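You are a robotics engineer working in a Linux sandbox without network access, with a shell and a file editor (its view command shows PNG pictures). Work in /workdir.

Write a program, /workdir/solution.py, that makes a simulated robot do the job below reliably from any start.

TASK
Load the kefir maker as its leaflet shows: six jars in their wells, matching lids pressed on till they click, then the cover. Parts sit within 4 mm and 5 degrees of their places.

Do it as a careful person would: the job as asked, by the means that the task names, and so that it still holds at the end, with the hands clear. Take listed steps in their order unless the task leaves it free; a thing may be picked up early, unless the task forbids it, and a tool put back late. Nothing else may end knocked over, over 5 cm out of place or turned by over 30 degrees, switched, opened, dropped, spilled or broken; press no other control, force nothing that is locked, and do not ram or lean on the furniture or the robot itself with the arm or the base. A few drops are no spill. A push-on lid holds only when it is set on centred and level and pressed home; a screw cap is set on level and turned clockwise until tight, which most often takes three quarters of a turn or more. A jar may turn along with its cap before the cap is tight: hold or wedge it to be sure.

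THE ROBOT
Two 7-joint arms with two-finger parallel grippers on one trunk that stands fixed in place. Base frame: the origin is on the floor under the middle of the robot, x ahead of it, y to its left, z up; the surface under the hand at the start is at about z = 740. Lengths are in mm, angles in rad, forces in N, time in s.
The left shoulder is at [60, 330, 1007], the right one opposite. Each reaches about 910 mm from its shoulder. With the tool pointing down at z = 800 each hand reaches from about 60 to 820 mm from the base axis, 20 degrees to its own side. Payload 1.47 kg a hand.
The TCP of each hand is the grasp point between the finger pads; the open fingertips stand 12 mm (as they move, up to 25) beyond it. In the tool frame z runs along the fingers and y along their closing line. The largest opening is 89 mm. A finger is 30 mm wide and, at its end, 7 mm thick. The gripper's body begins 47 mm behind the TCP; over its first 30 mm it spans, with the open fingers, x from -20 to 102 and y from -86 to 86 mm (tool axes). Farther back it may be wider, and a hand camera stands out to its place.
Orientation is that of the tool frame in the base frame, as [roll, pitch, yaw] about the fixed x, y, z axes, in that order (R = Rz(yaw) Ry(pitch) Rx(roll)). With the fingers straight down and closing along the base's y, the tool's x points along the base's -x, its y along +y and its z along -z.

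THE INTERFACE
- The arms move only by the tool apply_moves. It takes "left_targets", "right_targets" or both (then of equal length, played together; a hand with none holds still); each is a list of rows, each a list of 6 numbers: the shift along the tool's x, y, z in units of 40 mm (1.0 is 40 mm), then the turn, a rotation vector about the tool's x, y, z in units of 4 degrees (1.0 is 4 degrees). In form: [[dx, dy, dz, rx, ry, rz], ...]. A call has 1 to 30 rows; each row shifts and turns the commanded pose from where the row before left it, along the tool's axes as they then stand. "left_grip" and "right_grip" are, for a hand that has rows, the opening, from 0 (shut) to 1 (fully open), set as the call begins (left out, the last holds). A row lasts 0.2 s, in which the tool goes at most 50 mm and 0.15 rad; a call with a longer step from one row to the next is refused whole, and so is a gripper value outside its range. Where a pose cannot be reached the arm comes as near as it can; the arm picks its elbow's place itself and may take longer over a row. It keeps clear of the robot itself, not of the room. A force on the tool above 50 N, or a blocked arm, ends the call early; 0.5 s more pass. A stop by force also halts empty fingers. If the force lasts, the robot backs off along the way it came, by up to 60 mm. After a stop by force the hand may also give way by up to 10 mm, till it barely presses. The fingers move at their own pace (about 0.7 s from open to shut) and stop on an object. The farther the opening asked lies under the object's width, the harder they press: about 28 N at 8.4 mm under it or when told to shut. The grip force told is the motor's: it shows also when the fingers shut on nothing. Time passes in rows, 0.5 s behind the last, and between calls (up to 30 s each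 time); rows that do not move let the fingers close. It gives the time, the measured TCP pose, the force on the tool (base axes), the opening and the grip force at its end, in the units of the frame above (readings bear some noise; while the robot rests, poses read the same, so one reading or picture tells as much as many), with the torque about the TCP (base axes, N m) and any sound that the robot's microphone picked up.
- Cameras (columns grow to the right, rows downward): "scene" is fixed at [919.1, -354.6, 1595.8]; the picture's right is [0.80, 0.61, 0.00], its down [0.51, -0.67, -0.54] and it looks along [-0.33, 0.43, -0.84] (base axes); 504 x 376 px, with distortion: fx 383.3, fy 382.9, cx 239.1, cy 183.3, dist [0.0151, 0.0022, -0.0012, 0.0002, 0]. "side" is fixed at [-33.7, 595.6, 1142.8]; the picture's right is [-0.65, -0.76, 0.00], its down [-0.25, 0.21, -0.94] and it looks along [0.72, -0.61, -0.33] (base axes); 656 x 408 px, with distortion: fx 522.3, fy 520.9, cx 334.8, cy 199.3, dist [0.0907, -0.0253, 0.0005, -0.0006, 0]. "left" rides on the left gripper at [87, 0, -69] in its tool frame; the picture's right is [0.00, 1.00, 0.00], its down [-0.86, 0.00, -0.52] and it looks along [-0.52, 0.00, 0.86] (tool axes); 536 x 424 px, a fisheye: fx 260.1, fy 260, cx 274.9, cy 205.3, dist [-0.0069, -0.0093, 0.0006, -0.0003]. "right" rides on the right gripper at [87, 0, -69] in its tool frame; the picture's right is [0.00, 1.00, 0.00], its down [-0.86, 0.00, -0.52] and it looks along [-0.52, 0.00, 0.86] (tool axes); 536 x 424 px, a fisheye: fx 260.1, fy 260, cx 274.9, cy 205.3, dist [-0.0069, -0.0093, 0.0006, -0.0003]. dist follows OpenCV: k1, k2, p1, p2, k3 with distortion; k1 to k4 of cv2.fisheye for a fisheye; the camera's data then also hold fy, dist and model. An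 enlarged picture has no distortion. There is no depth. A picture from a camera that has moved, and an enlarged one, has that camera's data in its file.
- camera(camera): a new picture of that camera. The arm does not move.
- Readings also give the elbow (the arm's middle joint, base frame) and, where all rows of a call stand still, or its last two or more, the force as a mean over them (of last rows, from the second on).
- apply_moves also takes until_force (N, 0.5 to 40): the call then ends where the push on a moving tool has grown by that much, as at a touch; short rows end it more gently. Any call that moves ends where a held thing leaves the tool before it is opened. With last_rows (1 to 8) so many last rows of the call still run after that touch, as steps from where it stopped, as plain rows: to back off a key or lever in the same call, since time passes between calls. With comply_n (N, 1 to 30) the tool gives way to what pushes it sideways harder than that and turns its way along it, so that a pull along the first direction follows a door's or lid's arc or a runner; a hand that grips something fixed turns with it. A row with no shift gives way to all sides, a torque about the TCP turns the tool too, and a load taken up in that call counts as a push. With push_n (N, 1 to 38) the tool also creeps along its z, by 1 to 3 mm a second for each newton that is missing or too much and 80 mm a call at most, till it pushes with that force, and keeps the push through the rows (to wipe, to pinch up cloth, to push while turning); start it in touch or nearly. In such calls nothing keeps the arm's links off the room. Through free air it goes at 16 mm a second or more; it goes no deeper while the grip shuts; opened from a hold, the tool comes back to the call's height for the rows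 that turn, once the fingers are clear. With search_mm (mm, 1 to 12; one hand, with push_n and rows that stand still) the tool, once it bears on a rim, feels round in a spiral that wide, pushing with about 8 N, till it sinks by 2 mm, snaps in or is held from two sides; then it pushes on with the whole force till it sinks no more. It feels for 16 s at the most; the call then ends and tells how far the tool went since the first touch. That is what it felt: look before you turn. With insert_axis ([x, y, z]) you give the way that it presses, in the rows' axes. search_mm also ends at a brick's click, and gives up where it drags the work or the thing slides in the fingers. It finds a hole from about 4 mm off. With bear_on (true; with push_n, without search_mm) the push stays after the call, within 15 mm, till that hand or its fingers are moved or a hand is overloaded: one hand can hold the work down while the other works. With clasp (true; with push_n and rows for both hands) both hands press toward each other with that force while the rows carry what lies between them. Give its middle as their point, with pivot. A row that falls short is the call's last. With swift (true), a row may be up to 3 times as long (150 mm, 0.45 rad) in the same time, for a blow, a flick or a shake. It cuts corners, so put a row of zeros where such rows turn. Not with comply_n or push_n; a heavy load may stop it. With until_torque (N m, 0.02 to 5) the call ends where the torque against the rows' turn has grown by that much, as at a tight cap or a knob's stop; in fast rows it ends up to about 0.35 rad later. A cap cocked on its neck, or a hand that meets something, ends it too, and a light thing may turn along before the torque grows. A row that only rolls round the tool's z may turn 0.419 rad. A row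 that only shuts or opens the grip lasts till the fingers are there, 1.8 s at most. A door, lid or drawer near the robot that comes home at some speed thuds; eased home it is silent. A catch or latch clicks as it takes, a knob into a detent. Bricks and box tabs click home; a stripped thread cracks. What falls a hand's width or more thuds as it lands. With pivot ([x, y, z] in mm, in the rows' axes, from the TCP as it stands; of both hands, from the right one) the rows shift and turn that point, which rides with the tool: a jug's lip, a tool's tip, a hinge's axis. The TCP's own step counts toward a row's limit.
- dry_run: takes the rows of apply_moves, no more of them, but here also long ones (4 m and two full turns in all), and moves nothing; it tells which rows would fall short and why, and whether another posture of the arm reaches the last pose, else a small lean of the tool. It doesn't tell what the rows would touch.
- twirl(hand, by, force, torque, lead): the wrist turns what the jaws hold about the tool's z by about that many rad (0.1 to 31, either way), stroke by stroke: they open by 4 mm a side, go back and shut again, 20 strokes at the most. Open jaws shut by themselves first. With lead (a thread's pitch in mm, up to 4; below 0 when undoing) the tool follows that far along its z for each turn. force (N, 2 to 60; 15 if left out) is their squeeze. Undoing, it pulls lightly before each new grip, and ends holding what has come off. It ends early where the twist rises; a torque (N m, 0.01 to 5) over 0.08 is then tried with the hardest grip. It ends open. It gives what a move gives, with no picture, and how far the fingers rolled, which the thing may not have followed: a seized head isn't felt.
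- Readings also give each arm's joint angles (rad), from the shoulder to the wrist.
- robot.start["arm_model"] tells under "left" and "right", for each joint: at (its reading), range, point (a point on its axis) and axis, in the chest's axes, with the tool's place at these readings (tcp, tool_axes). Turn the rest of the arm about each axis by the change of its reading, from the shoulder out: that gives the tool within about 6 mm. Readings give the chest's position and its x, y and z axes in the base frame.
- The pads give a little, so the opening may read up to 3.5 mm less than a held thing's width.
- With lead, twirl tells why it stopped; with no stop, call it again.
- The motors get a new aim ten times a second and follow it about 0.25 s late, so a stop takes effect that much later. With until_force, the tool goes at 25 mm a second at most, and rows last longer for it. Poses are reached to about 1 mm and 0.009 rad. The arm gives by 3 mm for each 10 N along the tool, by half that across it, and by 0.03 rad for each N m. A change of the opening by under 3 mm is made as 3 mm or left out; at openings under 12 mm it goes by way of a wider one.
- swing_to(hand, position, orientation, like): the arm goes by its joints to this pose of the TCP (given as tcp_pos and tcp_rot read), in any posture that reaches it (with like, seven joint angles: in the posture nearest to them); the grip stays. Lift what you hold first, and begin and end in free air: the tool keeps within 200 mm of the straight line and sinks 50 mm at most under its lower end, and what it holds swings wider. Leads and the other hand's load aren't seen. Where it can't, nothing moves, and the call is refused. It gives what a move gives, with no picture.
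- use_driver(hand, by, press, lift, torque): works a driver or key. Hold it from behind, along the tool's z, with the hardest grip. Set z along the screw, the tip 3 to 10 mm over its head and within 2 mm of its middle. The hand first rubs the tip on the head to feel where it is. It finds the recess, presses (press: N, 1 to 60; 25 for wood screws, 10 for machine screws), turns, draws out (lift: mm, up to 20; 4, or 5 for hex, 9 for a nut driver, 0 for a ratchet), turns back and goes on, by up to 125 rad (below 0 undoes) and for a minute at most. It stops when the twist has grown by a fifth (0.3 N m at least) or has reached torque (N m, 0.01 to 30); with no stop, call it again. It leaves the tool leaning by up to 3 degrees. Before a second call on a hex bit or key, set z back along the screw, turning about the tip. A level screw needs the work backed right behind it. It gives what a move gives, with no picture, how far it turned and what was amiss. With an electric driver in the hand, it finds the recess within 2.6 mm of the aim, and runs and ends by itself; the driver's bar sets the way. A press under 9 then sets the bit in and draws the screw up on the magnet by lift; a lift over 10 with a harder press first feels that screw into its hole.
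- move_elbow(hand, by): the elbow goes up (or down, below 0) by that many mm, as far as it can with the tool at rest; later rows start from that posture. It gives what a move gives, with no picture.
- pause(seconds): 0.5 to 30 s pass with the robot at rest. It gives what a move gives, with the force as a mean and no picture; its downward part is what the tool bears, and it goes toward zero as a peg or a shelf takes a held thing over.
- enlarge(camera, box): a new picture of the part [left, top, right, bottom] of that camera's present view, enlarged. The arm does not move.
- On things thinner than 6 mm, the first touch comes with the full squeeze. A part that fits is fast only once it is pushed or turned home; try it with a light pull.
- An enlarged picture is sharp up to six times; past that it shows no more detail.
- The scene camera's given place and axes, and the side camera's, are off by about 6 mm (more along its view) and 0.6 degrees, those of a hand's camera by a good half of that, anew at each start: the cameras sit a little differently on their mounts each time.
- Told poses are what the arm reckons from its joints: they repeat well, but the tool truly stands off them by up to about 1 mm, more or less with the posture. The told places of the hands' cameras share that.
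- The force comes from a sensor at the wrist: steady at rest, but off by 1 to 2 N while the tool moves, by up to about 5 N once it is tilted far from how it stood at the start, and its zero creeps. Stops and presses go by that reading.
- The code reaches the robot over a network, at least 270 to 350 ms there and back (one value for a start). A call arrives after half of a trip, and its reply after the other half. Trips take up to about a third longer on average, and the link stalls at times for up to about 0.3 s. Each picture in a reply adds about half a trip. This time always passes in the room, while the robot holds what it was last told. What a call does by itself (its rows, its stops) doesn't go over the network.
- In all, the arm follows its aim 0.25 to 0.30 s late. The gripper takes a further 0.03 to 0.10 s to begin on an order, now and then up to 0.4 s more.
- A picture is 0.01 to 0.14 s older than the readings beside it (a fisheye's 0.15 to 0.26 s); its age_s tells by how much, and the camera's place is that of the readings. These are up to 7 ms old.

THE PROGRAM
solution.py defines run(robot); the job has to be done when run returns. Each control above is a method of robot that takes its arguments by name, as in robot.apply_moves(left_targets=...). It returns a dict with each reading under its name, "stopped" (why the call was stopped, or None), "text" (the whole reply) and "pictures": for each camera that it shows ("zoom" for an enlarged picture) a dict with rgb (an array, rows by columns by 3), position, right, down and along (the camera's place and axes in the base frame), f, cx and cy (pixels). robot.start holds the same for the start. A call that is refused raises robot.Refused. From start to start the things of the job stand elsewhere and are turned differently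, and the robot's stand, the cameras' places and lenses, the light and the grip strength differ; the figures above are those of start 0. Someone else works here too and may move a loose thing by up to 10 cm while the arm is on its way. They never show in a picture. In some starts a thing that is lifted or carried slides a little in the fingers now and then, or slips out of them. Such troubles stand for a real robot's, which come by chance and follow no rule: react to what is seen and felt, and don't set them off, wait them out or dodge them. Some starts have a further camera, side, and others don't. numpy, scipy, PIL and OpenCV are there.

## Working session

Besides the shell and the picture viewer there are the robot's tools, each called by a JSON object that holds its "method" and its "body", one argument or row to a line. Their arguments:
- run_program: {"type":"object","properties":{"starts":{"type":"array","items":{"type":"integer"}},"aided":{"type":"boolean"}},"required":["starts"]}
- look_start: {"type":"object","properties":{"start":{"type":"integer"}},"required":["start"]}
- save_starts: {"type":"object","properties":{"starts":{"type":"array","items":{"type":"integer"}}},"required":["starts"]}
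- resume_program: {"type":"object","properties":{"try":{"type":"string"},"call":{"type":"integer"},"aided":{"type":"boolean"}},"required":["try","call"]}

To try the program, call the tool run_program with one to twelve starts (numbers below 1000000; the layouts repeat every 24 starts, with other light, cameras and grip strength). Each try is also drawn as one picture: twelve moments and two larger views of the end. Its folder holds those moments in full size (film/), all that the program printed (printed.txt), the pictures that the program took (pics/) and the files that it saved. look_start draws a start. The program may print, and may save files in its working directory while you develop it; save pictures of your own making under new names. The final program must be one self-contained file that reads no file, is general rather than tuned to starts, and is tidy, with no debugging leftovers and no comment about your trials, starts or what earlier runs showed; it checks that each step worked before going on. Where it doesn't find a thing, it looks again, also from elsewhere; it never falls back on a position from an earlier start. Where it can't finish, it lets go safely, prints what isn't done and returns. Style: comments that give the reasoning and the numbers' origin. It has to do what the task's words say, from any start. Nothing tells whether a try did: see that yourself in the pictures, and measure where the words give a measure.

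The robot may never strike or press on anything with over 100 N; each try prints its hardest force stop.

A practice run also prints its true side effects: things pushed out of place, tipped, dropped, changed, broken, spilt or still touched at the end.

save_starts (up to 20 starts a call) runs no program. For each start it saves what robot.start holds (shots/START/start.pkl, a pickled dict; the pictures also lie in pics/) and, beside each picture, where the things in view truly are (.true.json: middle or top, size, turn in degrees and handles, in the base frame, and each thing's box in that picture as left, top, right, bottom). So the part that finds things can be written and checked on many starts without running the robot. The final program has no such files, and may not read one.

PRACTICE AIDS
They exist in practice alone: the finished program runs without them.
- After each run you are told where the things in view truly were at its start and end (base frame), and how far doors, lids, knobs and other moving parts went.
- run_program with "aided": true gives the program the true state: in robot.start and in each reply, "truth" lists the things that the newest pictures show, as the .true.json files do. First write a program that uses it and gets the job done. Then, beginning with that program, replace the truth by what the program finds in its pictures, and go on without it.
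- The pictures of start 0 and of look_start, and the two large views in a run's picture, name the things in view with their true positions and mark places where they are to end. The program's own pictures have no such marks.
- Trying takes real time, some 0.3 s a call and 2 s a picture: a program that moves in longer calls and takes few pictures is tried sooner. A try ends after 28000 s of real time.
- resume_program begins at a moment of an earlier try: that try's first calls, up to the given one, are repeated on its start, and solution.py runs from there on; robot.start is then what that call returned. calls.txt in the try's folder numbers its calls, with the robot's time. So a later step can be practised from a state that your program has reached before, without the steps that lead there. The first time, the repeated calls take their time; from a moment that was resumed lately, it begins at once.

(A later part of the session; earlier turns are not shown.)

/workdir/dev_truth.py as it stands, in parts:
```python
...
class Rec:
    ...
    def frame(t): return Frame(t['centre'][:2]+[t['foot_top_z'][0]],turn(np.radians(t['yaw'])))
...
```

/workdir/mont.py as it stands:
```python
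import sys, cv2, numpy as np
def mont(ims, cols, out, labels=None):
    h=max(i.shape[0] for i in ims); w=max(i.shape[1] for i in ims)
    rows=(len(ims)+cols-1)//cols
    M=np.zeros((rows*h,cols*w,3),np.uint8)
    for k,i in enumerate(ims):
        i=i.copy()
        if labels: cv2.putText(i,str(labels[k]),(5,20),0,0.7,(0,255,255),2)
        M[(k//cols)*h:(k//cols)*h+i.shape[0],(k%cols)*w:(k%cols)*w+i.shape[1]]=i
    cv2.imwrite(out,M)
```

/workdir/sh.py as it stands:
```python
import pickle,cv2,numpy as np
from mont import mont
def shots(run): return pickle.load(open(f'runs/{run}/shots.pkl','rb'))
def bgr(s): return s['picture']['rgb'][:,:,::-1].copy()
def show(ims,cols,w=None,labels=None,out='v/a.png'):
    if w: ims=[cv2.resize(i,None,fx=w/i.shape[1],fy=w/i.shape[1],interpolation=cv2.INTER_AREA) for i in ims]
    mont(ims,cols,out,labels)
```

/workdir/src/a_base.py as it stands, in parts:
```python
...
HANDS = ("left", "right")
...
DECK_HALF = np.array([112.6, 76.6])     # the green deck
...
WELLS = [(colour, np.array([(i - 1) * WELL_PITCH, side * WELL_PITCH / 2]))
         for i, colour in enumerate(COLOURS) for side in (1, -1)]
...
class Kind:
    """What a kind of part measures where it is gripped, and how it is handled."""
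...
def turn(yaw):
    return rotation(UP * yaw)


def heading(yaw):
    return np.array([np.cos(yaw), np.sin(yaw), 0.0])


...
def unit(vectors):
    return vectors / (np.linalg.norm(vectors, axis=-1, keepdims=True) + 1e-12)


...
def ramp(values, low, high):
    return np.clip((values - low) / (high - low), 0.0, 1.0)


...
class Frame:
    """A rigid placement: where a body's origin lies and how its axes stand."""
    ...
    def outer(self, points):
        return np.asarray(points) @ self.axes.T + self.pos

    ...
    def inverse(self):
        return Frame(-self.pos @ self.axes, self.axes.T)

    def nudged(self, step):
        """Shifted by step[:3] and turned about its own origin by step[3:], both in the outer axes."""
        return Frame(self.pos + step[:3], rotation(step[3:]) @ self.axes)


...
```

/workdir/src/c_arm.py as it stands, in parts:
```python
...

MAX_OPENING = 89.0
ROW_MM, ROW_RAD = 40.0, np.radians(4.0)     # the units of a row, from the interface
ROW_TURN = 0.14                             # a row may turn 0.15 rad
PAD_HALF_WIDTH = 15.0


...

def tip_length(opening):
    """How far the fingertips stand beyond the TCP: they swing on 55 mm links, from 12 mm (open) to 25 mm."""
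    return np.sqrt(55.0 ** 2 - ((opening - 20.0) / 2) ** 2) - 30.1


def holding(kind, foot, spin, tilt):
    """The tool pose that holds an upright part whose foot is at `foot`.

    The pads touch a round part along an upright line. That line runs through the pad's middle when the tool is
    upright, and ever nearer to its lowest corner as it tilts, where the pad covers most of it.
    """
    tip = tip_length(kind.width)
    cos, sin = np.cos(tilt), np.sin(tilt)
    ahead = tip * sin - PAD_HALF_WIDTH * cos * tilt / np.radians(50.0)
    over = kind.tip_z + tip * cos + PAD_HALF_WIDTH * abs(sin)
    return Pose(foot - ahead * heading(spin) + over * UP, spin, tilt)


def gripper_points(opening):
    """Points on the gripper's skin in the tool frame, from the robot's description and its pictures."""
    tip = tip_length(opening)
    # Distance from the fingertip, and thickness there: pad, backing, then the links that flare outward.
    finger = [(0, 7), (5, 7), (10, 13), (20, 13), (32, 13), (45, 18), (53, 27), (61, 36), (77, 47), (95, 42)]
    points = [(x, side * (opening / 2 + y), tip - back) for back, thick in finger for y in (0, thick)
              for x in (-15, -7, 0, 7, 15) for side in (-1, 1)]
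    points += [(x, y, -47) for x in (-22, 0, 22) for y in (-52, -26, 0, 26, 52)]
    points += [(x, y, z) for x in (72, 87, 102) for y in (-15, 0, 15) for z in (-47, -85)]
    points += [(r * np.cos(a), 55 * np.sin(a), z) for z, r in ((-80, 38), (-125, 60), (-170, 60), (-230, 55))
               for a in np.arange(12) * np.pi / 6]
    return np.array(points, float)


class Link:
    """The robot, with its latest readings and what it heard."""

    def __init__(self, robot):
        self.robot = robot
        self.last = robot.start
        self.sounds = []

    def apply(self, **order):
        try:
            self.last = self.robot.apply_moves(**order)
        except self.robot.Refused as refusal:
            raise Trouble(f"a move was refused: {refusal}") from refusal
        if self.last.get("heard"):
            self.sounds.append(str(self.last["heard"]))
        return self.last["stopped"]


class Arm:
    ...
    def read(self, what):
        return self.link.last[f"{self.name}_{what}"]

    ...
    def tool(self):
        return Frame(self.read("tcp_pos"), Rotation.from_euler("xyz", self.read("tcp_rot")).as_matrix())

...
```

View /workdir/v/a.png

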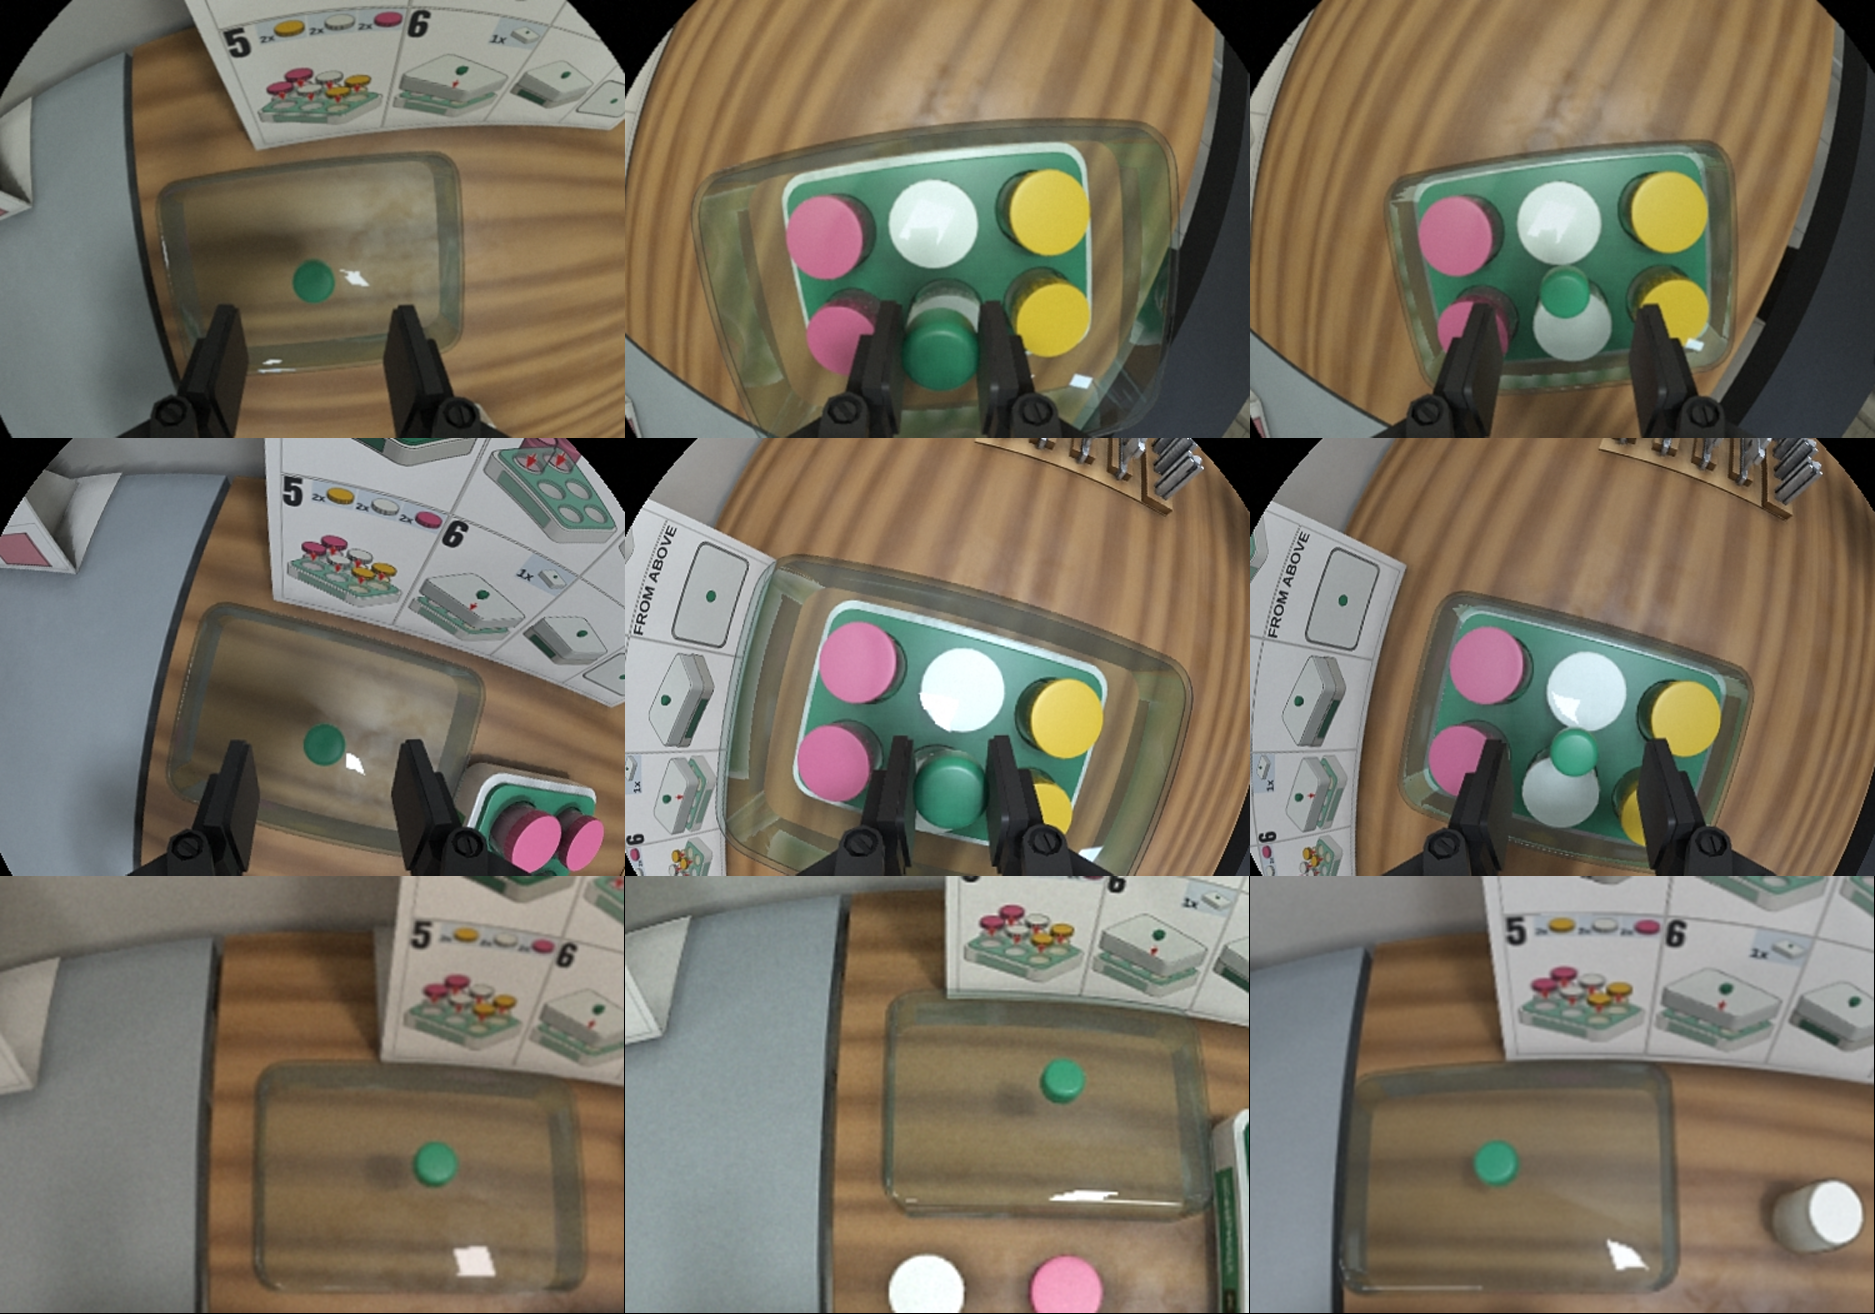

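```bash
cd /workdir && python3 - <<'E'
import re
s=open('src/a_base.py').read()
print(s.count('Kind('))
E
cat > src/b_view.py <<'E'


# ----------------------------------------------------------------------------------------------------- gripper

MAX_OPENING = 89.0
PAD_HALF_WIDTH = 15.0


def tip_length(opening):
    """How far the fingertips stand beyond the TCP: they swing on 55 mm links, from 12 mm (open) to 25 mm."""
    return np.sqrt(55.0 ** 2 - ((opening - 20.0) / 2) ** 2) - 30.1


def finger_points(opening, side, sections):
    """Points on a finger's skin in the tool frame; a section is a distance from its tip and its thickness there."""
    return np.array([(x, side * (opening / 2 + y), tip_length(opening) - back) for back, thick in sections
                     for y in (0, thick) for x in np.linspace(-PAD_HALF_WIDTH, PAD_HALF_WIDTH, 5)])


# From the robot's description and its pictures: the pad with its backing, then the links that flare outward.
PAD = [(0, 7), (5, 7), (10, 13), (20, 13), (32, 13), (45, 18)]
LINKS = [(45, 18), (53, 27), (61, 36), (77, 47), (95, 42)]
PALM = np.array([(x, y, -47.0) for x in (-22, 0, 22) for y in (-52, -26, 0, 26, 52)])
CAMERA_CASE = np.array([(x, y, z) for x in (72, 87, 102) for y in (-15, 0, 15) for z in (-47.0, -85.0)])
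WRIST = np.array([(r * np.cos(a), 55 * np.sin(a), z) for z, r in ((-80, 38), (-125, 60), (-170, 60), (-230, 55))
                  for a in np.arange(12) * np.pi / 6])


def gripper_points(opening):
    return np.vstack([finger_points(opening, side, PAD + LINKS) for side in (-1, 1)] + [PALM, CAMERA_CASE, WRIST])


# ---------------------------------------------------------------------------------------------------- pictures

def camera_frame(picture):
    axes = np.column_stack([picture["right"], picture["down"], picture["along"]])
    return Frame(picture["position"], Rotation.from_matrix(axes).as_matrix())


def sample(image, pixels):
    """The image's values at an array of (column, row) places."""
    places = np.asarray(pixels, np.float32).reshape(-1, pixels.shape[-2], 2)
    values = cv2.remap(image, places, None, cv2.INTER_LINEAR, borderMode=cv2.BORDER_CONSTANT)
    return values.reshape(pixels.shape[:-1] + image.shape[2:])


def likeness(shade, colour):
    """How much log colours are like a part's, from 0 to 1. Only their ratios count, which shadows leave alone.

    Measured (log R/G, log G/B): pink 0.27, -0.09 (jar) and 0.63, -0.27 (lid); yellow 0.08, 0.45 (jar) and 0.15, 0.9
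    (lid); green -0.8, 0.26; the table 0.24, 0.33. A camera's cast shifts them all by up to 0.08.
    """
    warm, gold = shade[..., 0] - shade[..., 1], shade[..., 1] - shade[..., 2]
    if colour == "pink":
        return ramp(warm - gold, 0.07, 0.2) * ramp(warm, 0.0, 0.1)
    if colour == "yellow":
        return ramp(gold - 1.4 * warm, 0.08, 0.22) * ramp(gold, 0.14, 0.24) * ramp(warm, -0.2, -0.1)
    if colour == "white":
        return ramp(-np.abs(warm), -0.22, -0.12) * ramp(-gold, -0.3, -0.18) * ramp(gold - warm, -0.18, -0.08)
    return ramp(-warm, 0.15, 0.45)


class View:
    """A hand camera's picture. Its pose is the tool's reading with the camera's mount, so that whatever is found
    in it lies in the same frame in which the tool is steered."""

    def __init__(self, picture, tool, mount, opening):
        self.lens, self.tool, self.mount = picture, tool, mount
        self.rgb = cv2.GaussianBlur(picture["rgb"].astype(np.float32), (0, 0), 0.7)
        self.shade = np.log(self.rgb + 5.0)
        self.clear = self.clear_of_gripper(opening)

    @property
    def camera(self):
        return self.tool @ self.mount

    def pixel(self, points):
        """The fisheye's picture of points given in the camera's axes."""
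        lens = self.lens
        x, y, z = np.moveaxis(points, -1, 0)
        radius = np.hypot(x, y) + 1e-9
        angle = np.arctan2(radius, z)
        scale = angle * np.polyval([*lens["dist"][::-1], 1.0], angle ** 2) / radius
        return np.stack([lens["cx"] + lens["f"] * x * scale, lens["cy"] + lens["fy"] * y * scale], -1)

    def project(self, points):
        return self.pixel(self.camera.inner(points))

    def clear_of_gripper(self, opening):
        """1 where the picture shows the room: within the lens's circle (1.03 rad) and off the gripper."""
        clear = np.zeros(self.rgb.shape[:2], np.uint8)
        cv2.circle(clear, (round(self.lens["cx"]), round(self.lens["cy"])), round(1.02 * self.lens["f"]), 1, -1)
        pieces = [finger_points(opening, side, part) for side in (-1, 1) for part in (PAD, LINKS[:-1])]
        for piece in pieces + [np.array([(x, y, -47.0) for x in (22, 60) for y in range(-90, 91, 30)])]:
            cv2.fillConvexPoly(clear, cv2.convexHull(self.pixel(self.mount.inner(piece)).astype(np.int32)), 0)
        return cv2.erode(clear, np.ones((5, 5), np.uint8), borderValue=0).astype(np.float32)

    def plan(self, points):
        """The log colours at a grid of points, and where the picture shows them."""
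        pixels = self.project(points)
        return sample(self.shade, pixels), sample(self.clear, pixels)


def grid(centre, half, pitch, z):
    """A level grid of points round a place; its rows run along x and its columns along y."""
    x, y = (centre[i] + pitch * np.arange(-int(half[i] / pitch), int(half[i] / pitch) + 1) for i in (0, 1))
    return np.stack([*np.meshgrid(x, y, indexing="ij"), np.full((len(x), len(y)), z)], -1)


def colour_step(a, b):
    """How unlike two log colours are: in brightness, and twice over in hue, which shadows can't feign."""
    step = a - b
    light = step @ np.full(3, 1 / 3, np.float32)
    hue = step - light[..., None]
    return np.sqrt(light ** 2 + 4.0 * np.einsum("...i,...i", hue, hue))


def disc_scores(view, points, radius, colours):
    """For each point of a level grid, how well the view shows a disc of each colour there, and how much of it is seen.

    A part's top is smooth inside, has a sharp edge all round and is of the part's colour throughout.
    """
    pitch = points[1, 0, 0] - points[0, 0, 0]
    shade, clear = view.plan(points)
    rows, columns = clear.shape
    gap = max(pitch, 1.3 * (view.camera.pos[2] - points[0, 0, 2]) / view.lens["f"])     # an edge's blur, in mm

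    def at(image, offset):
        shift = np.float32([[1, 0, -offset[1] / pitch], [0, 1, -offset[0] / pitch]])
        return cv2.warpAffine(image, shift, (columns, rows))

    edge, seen = np.zeros((2, rows, columns), np.float32)
    angles = np.arange(20) * np.pi / 10
    for way in map(heading, angles):
        core, inside, outside = (at(shade, way * (radius + k * gap)) for k in (-3, -1, 1))
        shown = at(clear, way * radius)
        edge += shown * ramp(colour_step(inside, outside) - colour_step(core, inside), 0.02, 0.2)
        seen += shown
    edge /= np.maximum(seen, 1.0)
    disc = (np.linalg.norm(grid((0, 0), (radius, radius), pitch, 0.0), axis=-1) < radius - gap).astype(np.float32)
    area = cv2.filter2D(clear, -1, disc) + 1.0
    fills = [cv2.filter2D(likeness(shade, colour) * clear, -1, disc) / area for colour in colours]
    return edge * ramp(np.array(fills), 0.25, 0.8), ramp(seen / len(angles), 0.35, 0.8)


def top_scores(views, points, radius, colours):
    """The views' mean score for discs. From one view a jar's top could pass for a lid farther off, but only the
    true height agrees in all of them."""
    total, weight = 0.0, 0.0
    for view in views:
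        scores, seen = disc_scores(view, points, radius, colours)
        total, weight = total + scores * seen, weight + seen
    return total / np.maximum(weight, min(len(views), 2.0) * 0.75)


def best(scores):
    return np.unravel_index(np.argmax(scores), scores.shape)


# ---------------------------------------------------------------------------------------------------- outlines

class Outline:
    """The upper edge of an upright wall, in a body's frame. Where the wall faces the camera and is of the same
    colour as the top, its foot makes the edge in the picture."""

    def __init__(self, xy, outward, top, foot):
        self.xy, self.outward = xy, outward
        self.top, self.foot = np.broadcast_to(top, len(xy)), np.broadcast_to(foot, len(xy))

    @classmethod
    def ring(cls, radius, top, foot=None, centre=(0.0, 0.0), hole=False, count=48):
        outward = np.array([heading(a)[:2] for a in np.arange(count) * 2 * np.pi / count])
        return cls(centre + radius * outward, -outward if hole else outward, top, top if foot is None else foot)

    @classmethod
    def box(cls, half, corner, top, foot, pitch=5.0):
        inner = half - corner
        xy, outward = [], []
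        for axis in (0, 1):
            for along in np.linspace(-inner[axis], inner[axis], int(2 * inner[axis] / pitch)):
                for side in (-1, 1):
                    xy.append(np.roll([along, side * half[1 - axis]], axis))
                    outward.append(np.roll([0.0, side], axis))
        for way in (heading(a)[:2] for a in (np.arange(16) + 0.5) * np.pi / 8):
            xy.append(np.sign(way) * inner + corner * way)
            outward.append(way)
        return cls(np.array(xy), np.array(outward), top, foot)

    def __add__(self, other):
        return Outline(*(np.concatenate([getattr(self, name), getattr(other, name)])
                         for name in ("xy", "outward", "top", "foot")))

    def seen_from(self, eye):
        """The edge's points, and the way along it that has the inside on its left."""
        facing = np.sum((eye[:2] - self.xy) * self.outward, axis=1) > 0
        return (np.column_stack([self.xy, np.where(facing, self.foot, self.top)]),
                np.column_stack([-self.outward[:, 1], self.outward[:, 0], np.zeros(len(self.xy))]))


def find_edges(view, pixels, normals, reach, tinted):
    """How many pixels along its normal the edge lies from each place, and how far that can be trusted (0 to 1).

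    The edge of a tinted (green) thing is where red rises outward; that of a top is any step in colour.
    """
    offsets = np.arange(-np.ceil(reach.max()) - 1.5, np.ceil(reach.max()) + 1.6, 0.5)
    lines = pixels[:, None] + offsets[:, None] * normals[:, None]
    beside = normals[:, None, ::-1] * [1, -1]
    rgb = np.mean([sample(view.rgb, lines + k * beside) for k in (-1, 0, 1)], axis=0)
    near = np.abs(offsets) <= reach[:, None] + 1.0
    level = np.sum(rgb * near[..., None], axis=1, keepdims=True) / near.sum(axis=1)[:, None, None] + 5.0
    before, after = rgb[:, :-2] / level, rgb[:, 2:] / level
    steps = (after - before)[..., 0] if tinted else colour_step(after, before)
    peaks = (steps[:, 1:-1] >= steps[:, :-2]) & (steps[:, 1:-1] > steps[:, 2:]) & near[:, 2:-2]
    worth = np.sqrt(np.maximum(steps[:, 1:-1], 0)) * np.exp(-0.7 * (offsets[2:-2] / reach[:, None]) ** 2) * peaks
    pick, each = np.argmax(worth, axis=1), np.arange(len(pixels))
    low, peak, high = (steps[each, pick + k] for k in (0, 1, 2))
    found = offsets[2 + pick] + 0.25 * (low - high) / np.minimum(low - 2 * peak + high, -1e-6)
    return found, ramp(peak, 0.02, 0.08) * peaks[each, pick]


class Fit:
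    """Lays an outline on the edges that pictures show.

    place(view, step) gives the body's frame in the camera's axes, for a step in the free parameters; spread is how
    far each is expected to stray. The search narrows through the reaches (mm). One more parameter takes up the
    outward shift that blur gives to all edges alike. Results: step, and share, the part of the outline in view
    that lies on an edge.
    """

    def __init__(self, views, outline, tinted, place, spread, reaches):
        spread = np.append(spread, 0.3)
        step = np.zeros(len(spread))
        self.share, self.count = 0.0, 0
        for reach in reaches:
            marks = [self.mark(view, outline, tinted, place(view, step[:-1]), reach) for view in views]
            marks = [(view, *mark) for view, mark in zip(views, marks) if mark]
            if not marks:
                break

            def misses(step):
                return np.concatenate([np.sum((view.pixel(place(view, step[:-1]).outer(points)) - edges) * normals, 1)
                                       for view, points, edges, normals, _, _ in marks]) + step[-1]

            trust, widths = (np.concatenate([mark[k] for mark in marks]) for k in (4, 5))
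            miss = misses(step)
            slopes = np.column_stack([(misses(step + 0.01 * row) - miss) / 0.01 for row in np.diag(spread)])
            change = np.zeros(len(spread))
            for tolerance in (1.0, 0.5, 0.25, 0.2, 0.2):
                weight = trust / (1 + ((miss + slopes @ change) / np.maximum(tolerance * widths, 0.35)) ** 2)
                change = -np.linalg.solve(slopes.T * weight @ slopes + np.eye(len(spread)),
                                          slopes.T * weight @ miss + step / spread)
            step = step + change * spread
            self.count = len(trust)
            self.share = float(np.mean(trust * (np.abs(miss + slopes @ change) < 1.0)))
            self.rms = float(np.sqrt(np.sum(weight * (miss + slopes @ change) ** 2) / (weight.sum() + 1e-9)))
            self.marks = marks
        self.step, self.bias = step[:-1], step[-1]

    @staticmethod
    def mark(view, outline, tinted, body, reach):
        points, along = outline.seen_from(body.inverse().pos)
        pixels = view.pixel(body.outer(points))
        shown = sample(view.clear, pixels) > 0.99
        if shown.sum() < 8:
            return None
        points, pixels = points[shown], pixels[shown]
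        along = unit(view.pixel(body.outer(points + along[shown])) - pixels)
        normals = along[:, ::-1] * [-1, 1]
        widths = np.maximum(reach * view.lens["f"] / np.linalg.norm(body.outer(points), axis=1), 1.5)
        found, trust = find_edges(view, pixels, normals, widths, tinted)
        return points, pixels + found[:, None] * normals, normals, trust, widths


def fit_frame(views, outline, tinted, frame, freedom, reaches):
    """Fit a body's frame. Each row of freedom is one way it may stray (a shift and a turn), and by how much."""
    freedom = np.asarray(freedom, float)
    fit = Fit(views, outline, tinted, lambda view, step: view.camera.inverse() @ frame.nudged(step @ freedom),
              np.ones(len(freedom)), reaches)
    return frame.nudged(fit.step @ freedom), fit
E
cat > build.sh <<'E'
#!/bin/sh
cat src/a_base.py src/b_view.py src/c_arm.py > core.py
E
python3 - <<'E'
s=open('/workdir/src/c_arm.py').read()
a=s.index('def tip_length'); b=s.index('def holding')
s=s[:a]+s[b:]
a=s.index('def gripper_points'); b=s.index('class Link')
s=s[:a]+s[b:]
s=s.replace('MAX_OPENING = 89.0\n','').replace('PAD_HALF_WIDTH = 15.0\n','')
open('/workdir/src/c_arm.py','w').write(s)
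E
sh build.sh
cat > dv.py <<'E'
from core import *
from sh import *
import time
np.set_printoptions(precision=2,suppress=True,linewidth=190)
def view(s,mount=None): return View(s['picture'],Frame(s['pos'],s['axes']),mount or Frame(s['mpos'],s['maxes']),s['opening'])
def tframe(t): return Frame(t['centre'][:2]+[t['foot_top_z'][0]],turn(np.radians(t['yaw'])))
def things(S):
    T={}
    for s in S:
        for t in s['truth'] or []: T[(t['name'],tuple(t['centre']))]=t
    return list(T.values())
def draw(v,fit=None,pts=None,k=2,box=None,mask=False):
    im=v.lens['rgb'][:,:,::-1].copy()
    if mask: im[v.clear<.5]=im[v.clear<.5]//2+np.uint8([100,0,0])
    im=cv2.resize(im,None,fx=k,fy=k,interpolation=cv2.INTER_CUBIC)
    P=lambda p:tuple(int(x) for x in np.round(((p+.5)*k-.5)*16))
    if fit is not None:
        for m in getattr(fit,'marks',[]):
            if m[0] is v:
                for e,t in zip(m[2],m[4]): cv2.circle(im,P(e),16,(0,int(255*t),255-int(255*t)),-1,cv2.LINE_AA,4)
    if pts is not None:
        for p in v.project(pts): cv2.circle(im,P(p),12,(255,0,0),-1,cv2.LINE_AA,4)
    if box is not None:
        c,h=box; c=np.clip(c,h,np.array(v.clear.shape[::-1])-h); im=im[int((c[1]-h)*k):int((c[1]-h)*k)+int(2*h*k),int((c[0]-h)*k):int((c[0]-h)*k)+int(2*h*k)]
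    return im
E
cat > t2.py <<'E'
from dv import *
def deck(zt=54,zb=49,wr=27.2,wt=52,wb=48,half=DECK_HALF,c=18):
    o=Outline.box(half,c,zt,zb)
    for _,w in WELLS: o=o+Outline.ring(wr,wt,wb,w,True,24)
    return o
def calib(S,h,o,tags=('cal','label','survey')):
    V=[view(s) for s in S if s['hand']==h and s['tag'] in tags]
    m=tframe([t for t in things(S) if t['name']=='kefir maker'][0]); mount=V[0].mount
    place=lambda v,p:(v.tool@mount.nudged(p[3:])).inverse()@m.nudged([p[0],p[1],0,0,0,p[2]])
    f=Fit(V,o,True,place,[10,10,.1,3,3,3,.006,.006,.006],[9,6,3,2,1.5])
    return f,V,m.nudged([f.step[0],f.step[1],0,0,0,f.step[2]]),mount.nudged(f.step[3:])
if __name__=='__main__':
  ims=[]
  for n in range(24,36):
    S=shots(f'012_start{n}')
    for h in HANDS:
        t=time.time(); f,V,m,mt=calib(S,h,deck()); t=time.time()-t
        g=calib(S,h,deck(),('cal',))[0]
        print(n,h[0],f.step*[1,1,57.3,1,1,1,1e3,1e3,1e3],'b %.2f sh %.2f rms %.2f t %.1f'%(f.bias,f.share,f.rms,t),(g.step-f.step)*[1,1,57.3,1,1,1,1e3,1e3,1e3],'%.2f'%g.rms)
        if n==24 and h=='left':
            for v in V: v.mount=mt
            ims=[draw(v,f,k=1.5,mask=True) for v in (V[2],V[3],V[4],V[6])]
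  show(ims,2)
E
python3 t2.py
```

```text
3
24 l [-0.21 -0.71 -0.16  0.34 -2.56  3.64 -9.42 -3.37 -9.22] b 0.34 sh 0.87 rms 0.29 t 0.1 [-0.03 -0.02 -0.54  0.71  1.61  0.31  3.42 -3.23  9.48] 0.27
24 r [ 0.43 -0.6  -0.22  0.13  1.36 -3.57  4.46 -3.38  2.51] b 0.26 sh 0.87 rms 0.28 t 0.1 [-0.06  0.03  0.07  1.03 -1.52  0.62 -5.4  -4.9  -2.51] 0.27
25 l [ 0.23  0.15 -0.51  3.31  1.65 -3.99 -4.9  -2.67 -9.91] b 0.34 sh 0.86 rms 0.30 t 0.1 [ 0.01 -0.03 -0.5   0.77  1.48  0.44  2.98 -3.83  8.85] 0.27
25 r [-0.07  0.65 -0.46 -0.14 -4.69  2.27  3.81 -7.49  2.75] b 0.28 sh 0.90 rms 0.29 t 0.1 [-0.02 -0.    0.04  0.34 -0.58  0.19 -1.97 -1.71 -1.14] 0.27
26 l [-0.52 -0.19 -0.35 -1.57  2.33 -5.25 -0.4   2.72  3.61] b 0.34 sh 0.87 rms 0.30 t 0.1 [  0.14   0.01   0.19   2.46  -0.59   1.52  -0.57 -11.67  -4.26] 0.28
26 r [ 0.01  0.15 -0.3  -5.71  2.37  4.84 -5.27  0.81 -3.05] b 0.39 sh 0.88 rms 0.29 t 0.1 [ 0.01 -0.06 -0.16  1.33 -0.07  0.74 -0.93 -6.55  2.05] 0.28
27 l [ 0.58  0.03  0.35 -0.57 -4.95  2.48 -2.94 -1.09 -2.28] b 0.28 sh 0.88 rms 0.28 t 0.1 [-0.07 -0.03 -0.18  0.77  1.12  0.45  3.51 -3.64  3.56] 0.26
27 r [ 0.07  0.33  0.17 -0.35 -5.25  8.51  7.61 -0.81  5.65] b 0.37 sh 0.91 rms 0.30 t 0.1 [-0.01 -0.01  0.21  0.24 -0.76  0.21 -1.8  -1.44 -3.76] 0.29
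28 l [ 0.48  0.29  0.12 -2.44  4.45  1.21 -2.55 -6.29 -2.75] b 0.34 sh 0.88 rms 0.29 t 0.1 [-0.02 -0.   -0.04  0.61  0.64  0.42  2.26 -2.99  1.08] 0.27
28 r [-0.21  0.24 -0.02 -0.46  2.    3.13  3.69 -2.67  1.85] b 0.25 sh 0.87 rms 0.30 t 0.1 [-0.02 -0.01  0.05  0.22 -1.2   0.24 -4.35 -1.37 -2.  ] 0.30
29 l [-0.44 -0.95  0.17 -1.17 -4.58  5.02 -2.02  1.01 -0.35] b 0.31 sh 0.88 rms 0.30 t 0.1 [ 0.02  0.05 -0.08  1.4   0.93  0.51  3.43 -6.35  1.65] 0.26
29 r [ 0.29 -0.29  0.15 -2.99 -0.95  0.08  3.25 -4.7   0.7 ] b 0.38 sh 0.89 rms 0.28 t 0.1 [ 0.01 -0.06  0.05  0.7   0.27  0.38  1.44 -3.37 -0.51] 0.27
30 l [-0.2   0.39  0.41 -5.17  1.52  0.92 -1.12  2.63 11.81] b 0.35 sh 0.88 rms 0.30 t 0.1 [  0.03   0.02   0.67   1.72  -1.2    0.76  -1.16  -7.97 -11.7 ] 0.29
30 r [-0.38  0.24  0.41 -2.98 -0.06 -0.8  -5.7  -0.45  6.04] b 0.17 sh 0.89 rms 0.28 t 0.1 [-0.   -0.1   0.33  1.25 -0.54  0.68 -0.06 -5.72 -5.91] 0.27
31 l [-0.01  0.67  0.12  1.32 -0.53  0.46 -4.81 -6.58 -0.05] b 0.35 sh 0.89 rms 0.29 t 0.1 [-0.08 -0.04 -0.02 -0.51  0.28 -0.11  1.17  2.21  0.28] 0.27
31 r [ 0.45 -0.4  -0.07 -2.46 -0.48 -3.64 -1.51  2.65 -1.76] b 0.24 sh 0.90 rms 0.30 t 0.1 [-0.01  0.05 -0.15  1.56 -0.51  0.85 -2.6  -7.07  2.13] 0.27
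32 l [ 0.28  0.09 -0.15  0.69  2.14 -1.79 -3.84 -6.2  -8.29] b 0.37 sh 0.86 rms 0.31 t 0.1 [ 0.03 -0.02 -0.44 -0.02  0.57  0.43 -0.35 -0.34  7.47] 0.31
32 r [ 0.13  0.17 -0.04  0.88 -2.57  1.91  1.1   3.61 -7.45] b 0.36 sh 0.89 rms 0.29 t 0.1 [ 0.    0.01 -0.49  0.83  0.46  0.37 -1.08 -3.86  8.2 ] 0.27
33 l [-0.44 -0.27 -0.38 -0.59  1.17 -1.06 -7.44 -3.49  5.48] b 0.34 sh 0.87 rms 0.31 t 0.1 [ 0.05  0.06  0.31  1.36 -0.24  1.05  1.22 -6.62 -5.73] 0.27
33 r [ 0.51  0.   -0.24 -3.85  1.98  2.32 -1.34 -5.13 -1.41] b 0.32 sh 0.86 rms 0.30 t 0.1 [-0.01 -0.04 -0.05  0.78  0.02  0.66  0.03 -3.9   0.64] 0.27
34 l [-0.62  0.12 -0.42 -3.05  1.01  2.58 -6.16  1.43  3.77] b 0.36 sh 0.84 rms 0.32 t 0.1 [ 0.06  0.01  0.24  1.49  0.27  1.04  2.57 -7.24 -4.12] 0.30
34 r [-0.42 -0.27 -0.27 -0.24  1.03 -7.55 -6.94  3.86 -2.92] b 0.31 sh 0.83 rms 0.28 t 0.1 [ 0.01 -0.05 -0.13  1.33  0.23  0.88  0.13 -6.3   2.36] 0.27
35 l [ 0.23  0.1  -0.   -1.29 -2.53 -3.97 -5.84 -5.51 -1.11] b 0.35 sh 0.88 rms 0.31 t 0.1 [ 0.02 -0.01 -0.08  1.35  0.99  0.72  3.37 -6.28  1.9 ] 0.28
35 r [ 0.27  0.34 -0.08 -2.15  3.56  4.24  6.37 -4.67 -1.77] b 0.21 sh 0.88 rms 0.29 t 0.1 [-0.03 -0.03 -0.08  0.03 -0.88  0.15 -3.85 -0.53  0.56] 0.29
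```

View /workdir/v/a.png

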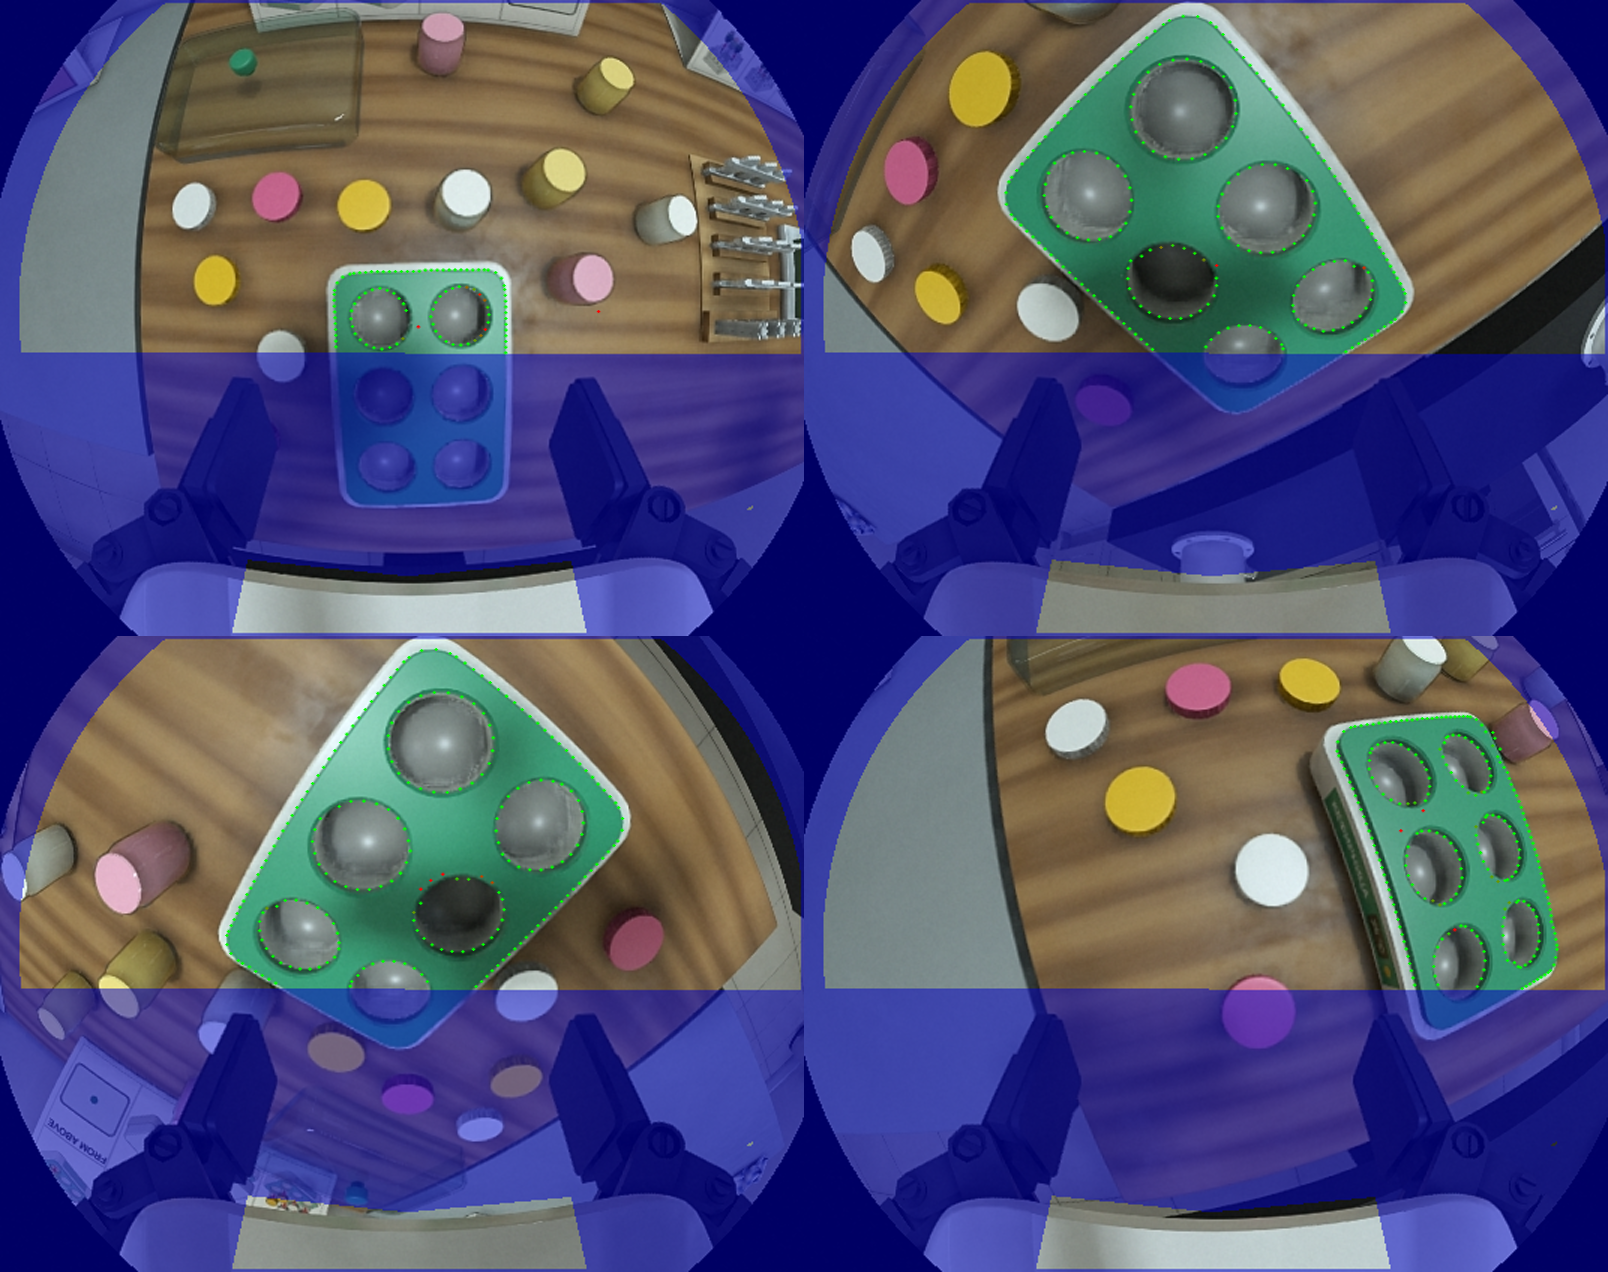

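```bash
cd /workdir && sed -i 's/for x in (22, 60) for y in range(-90, 91, 30)/for x in (24, -60) for y in range(-90, 91, 30)/' src/b_view.py && sh build.sh && cat > t3.py <<'E'
from t2 import *
from scipy.optimize import least_squares
# residual structure: per edge class mean residual in mm against view slope
g=dict(zt=54,zb=49,wr=27.2,wt=52,wb=48,hx=112.6,hy=76.6,c=18)
SS=[shots(f'012_start{n}') for n in range(24,36)]
for it in range(6):
    o=deck(g['zt'],g['zb'],g['wr'],g['wt'],g['wb'],np.array([g['hx'],g['hy']]),g['c']); R=[]; rms=[]; d=[]; bs=[]
    for S in SS:
        for h in HANDS:
            f,V,m,mt=calib(S,h,o); rms.append(f.rms); bs.append(f.bias)
            if it in (0,5): d.append((calib(S,h,o,('cal',))[0].step-f.step)*[1,1,57.3,1,1,1,1e3,1e3,1e3])
            for v,P,E,N,T,W in f.marks:
                v.mount=mt; eye=m.inner(v.camera.pos)
                idx=np.argmin(np.linalg.norm(P[:,None,:2]-o.xy[None],axis=2),1); out=np.c_[o.outward[idx],np.zeros(len(idx))]
                p0=v.project(m.outer(P)); sc=np.sum((v.project(m.outer(P+out))-p0)*N,1)
                r=(np.sum((E-p0)*N,1)-f.bias)/sc
                slope=np.sum((P-eye)*out,1)/(eye[2]-P[:,2])
                cls=np.where(np.all(np.abs(P[:,:2])<[104,66],1),0,np.where(np.abs(out[:,0])>.99,1,np.where(np.abs(out[:,1])>.99,2,3)))
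                R.append(np.c_[cls,slope,r,T,sc])
    R=np.vstack(R); R=R[(R[:,3]>.9)&(np.abs(R[:,2])<1.5)]
    print(it,{k:round(x,2) for k,x in g.items()},'rms %.3f bias %.2f'%(np.mean(rms),np.mean(bs)))
    if d: print('   diff',np.mean(d,0),np.std(d,0))
    def line(m):
        s=R[m,1]; A=np.c_[np.ones(m.sum()),np.maximum(s,0),np.minimum(s,0)]*R[m,4:5]; return np.linalg.lstsq(A,R[m,2]*R[m,4],rcond=None)[0]
    w=line(R[:,0]==0); x=line(R[:,0]==1); y=line(R[:,0]==2); c=line(R[:,0]==3); a=line(R[:,0]>0)
    if it in (0,5):
      for cl in (R[:,0]==0,R[:,0]>0): print('   ',[ '%.2f'%np.median(R[cl&(np.abs(R[:,1]-s)<.1),2]) for s in np.arange(-.9,1,.2)])
    g['wr']-=w[0]; g['wt']+=w[1]; g['wb']+=w[2]; g['hx']+=x[0]; g['hy']+=y[0]; g['zt']+=a[1]; g['zb']+=a[2]; g['c']-=(c[0]-(x[0]+y[0])/2)/.3*.5
E
python3 t3.py
```

```text
0 {'zt': 54, 'zb': 49, 'wr': 27.2, 'wt': 52, 'wb': 48, 'hx': 112.6, 'hy': 76.6, 'c': 18} rms 0.293 bias 0.30
   diff [ 0.02 -0.01 -0.04  1.05 -0.03  0.7  -0.2  -5.05  0.46] [0.05 0.03 0.27 0.54 0.81 0.33 2.28 2.47 4.82]
    ['0.01', '0.01', '-0.03', '-0.28', '-0.50', '0.25', '0.61', '0.69', '0.15', '0.08']
    ['0.88', '0.98', '1.17', '0.63', '0.34', '0.20', '0.03', '-0.05', '-0.11', '-0.63']
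1 {'zt': np.float64(53.28), 'zb': np.float64(47.41), 'wr': np.float64(27.47), 'wt': np.float64(53.68), 'wb': np.float64(47.74), 'hx': np.float64(112.87), 'hy': np.float64(76.88), 'c': np.float64(18.06)} rms 0.245 bias 0.32
2 {'zt': np.float64(53.04), 'zb': np.float64(47.46), 'wr': np.float64(27.54), 'wt': np.float64(54.06), 'wb': np.float64(47.62), 'hx': np.float64(113.03), 'hy': np.float64(77.0), 'c': np.float64(18.19)} rms 0.241 bias 0.30
3 {'zt': np.float64(52.94), 'zb': np.float64(47.58), 'wr': np.float64(27.55), 'wt': np.float64(54.21), 'wb': np.float64(47.54), 'hx': np.float64(113.11), 'hy': np.float64(77.07), 'c': np.float64(18.32)} rms 0.240 bias 0.29
4 {'zt': np.float64(52.9), 'zb': np.float64(47.64), 'wr': np.float64(27.55), 'wt': np.float64(54.26), 'wb': np.float64(47.5), 'hx': np.float64(113.16), 'hy': np.float64(77.11), 'c': np.float64(18.42)} rms 0.239 bias 0.27
5 {'zt': np.float64(52.89), 'zb': np.float64(47.66), 'wr': np.float64(27.53), 'wt': np.float64(54.3), 'wb': np.float64(47.47), 'hx': np.float64(113.19), 'hy': np.float64(77.14), 'c': np.float64(18.49)} rms 0.239 bias 0.25
   diff [ 0.   -0.01 -0.04  0.53 -0.12  0.31 -0.54 -2.41  0.36] [0.03 0.03 0.27 0.44 0.62 0.24 1.65 1.97 4.67]
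    ['-0.03', '0.09', '0.14', '-0.03', '-0.24', '0.29', '0.26', '0.04', '-0.72', '-1.17']
    ['nan', '-0.13', '0.10', '-0.13', '-0.13', '0.04', '-0.02', '0.04', '0.10', '-0.30']
numpy/_core/fromnumeric.py:3860: RuntimeWarning: Mean of empty slice.
  return _methods._mean(a, axis=axis, dtype=dtype,
numpy/_core/_methods.py:144: RuntimeWarning: invalid value encountered in scalar divide
  ret = ret.dtype.type(ret / rcount)
```

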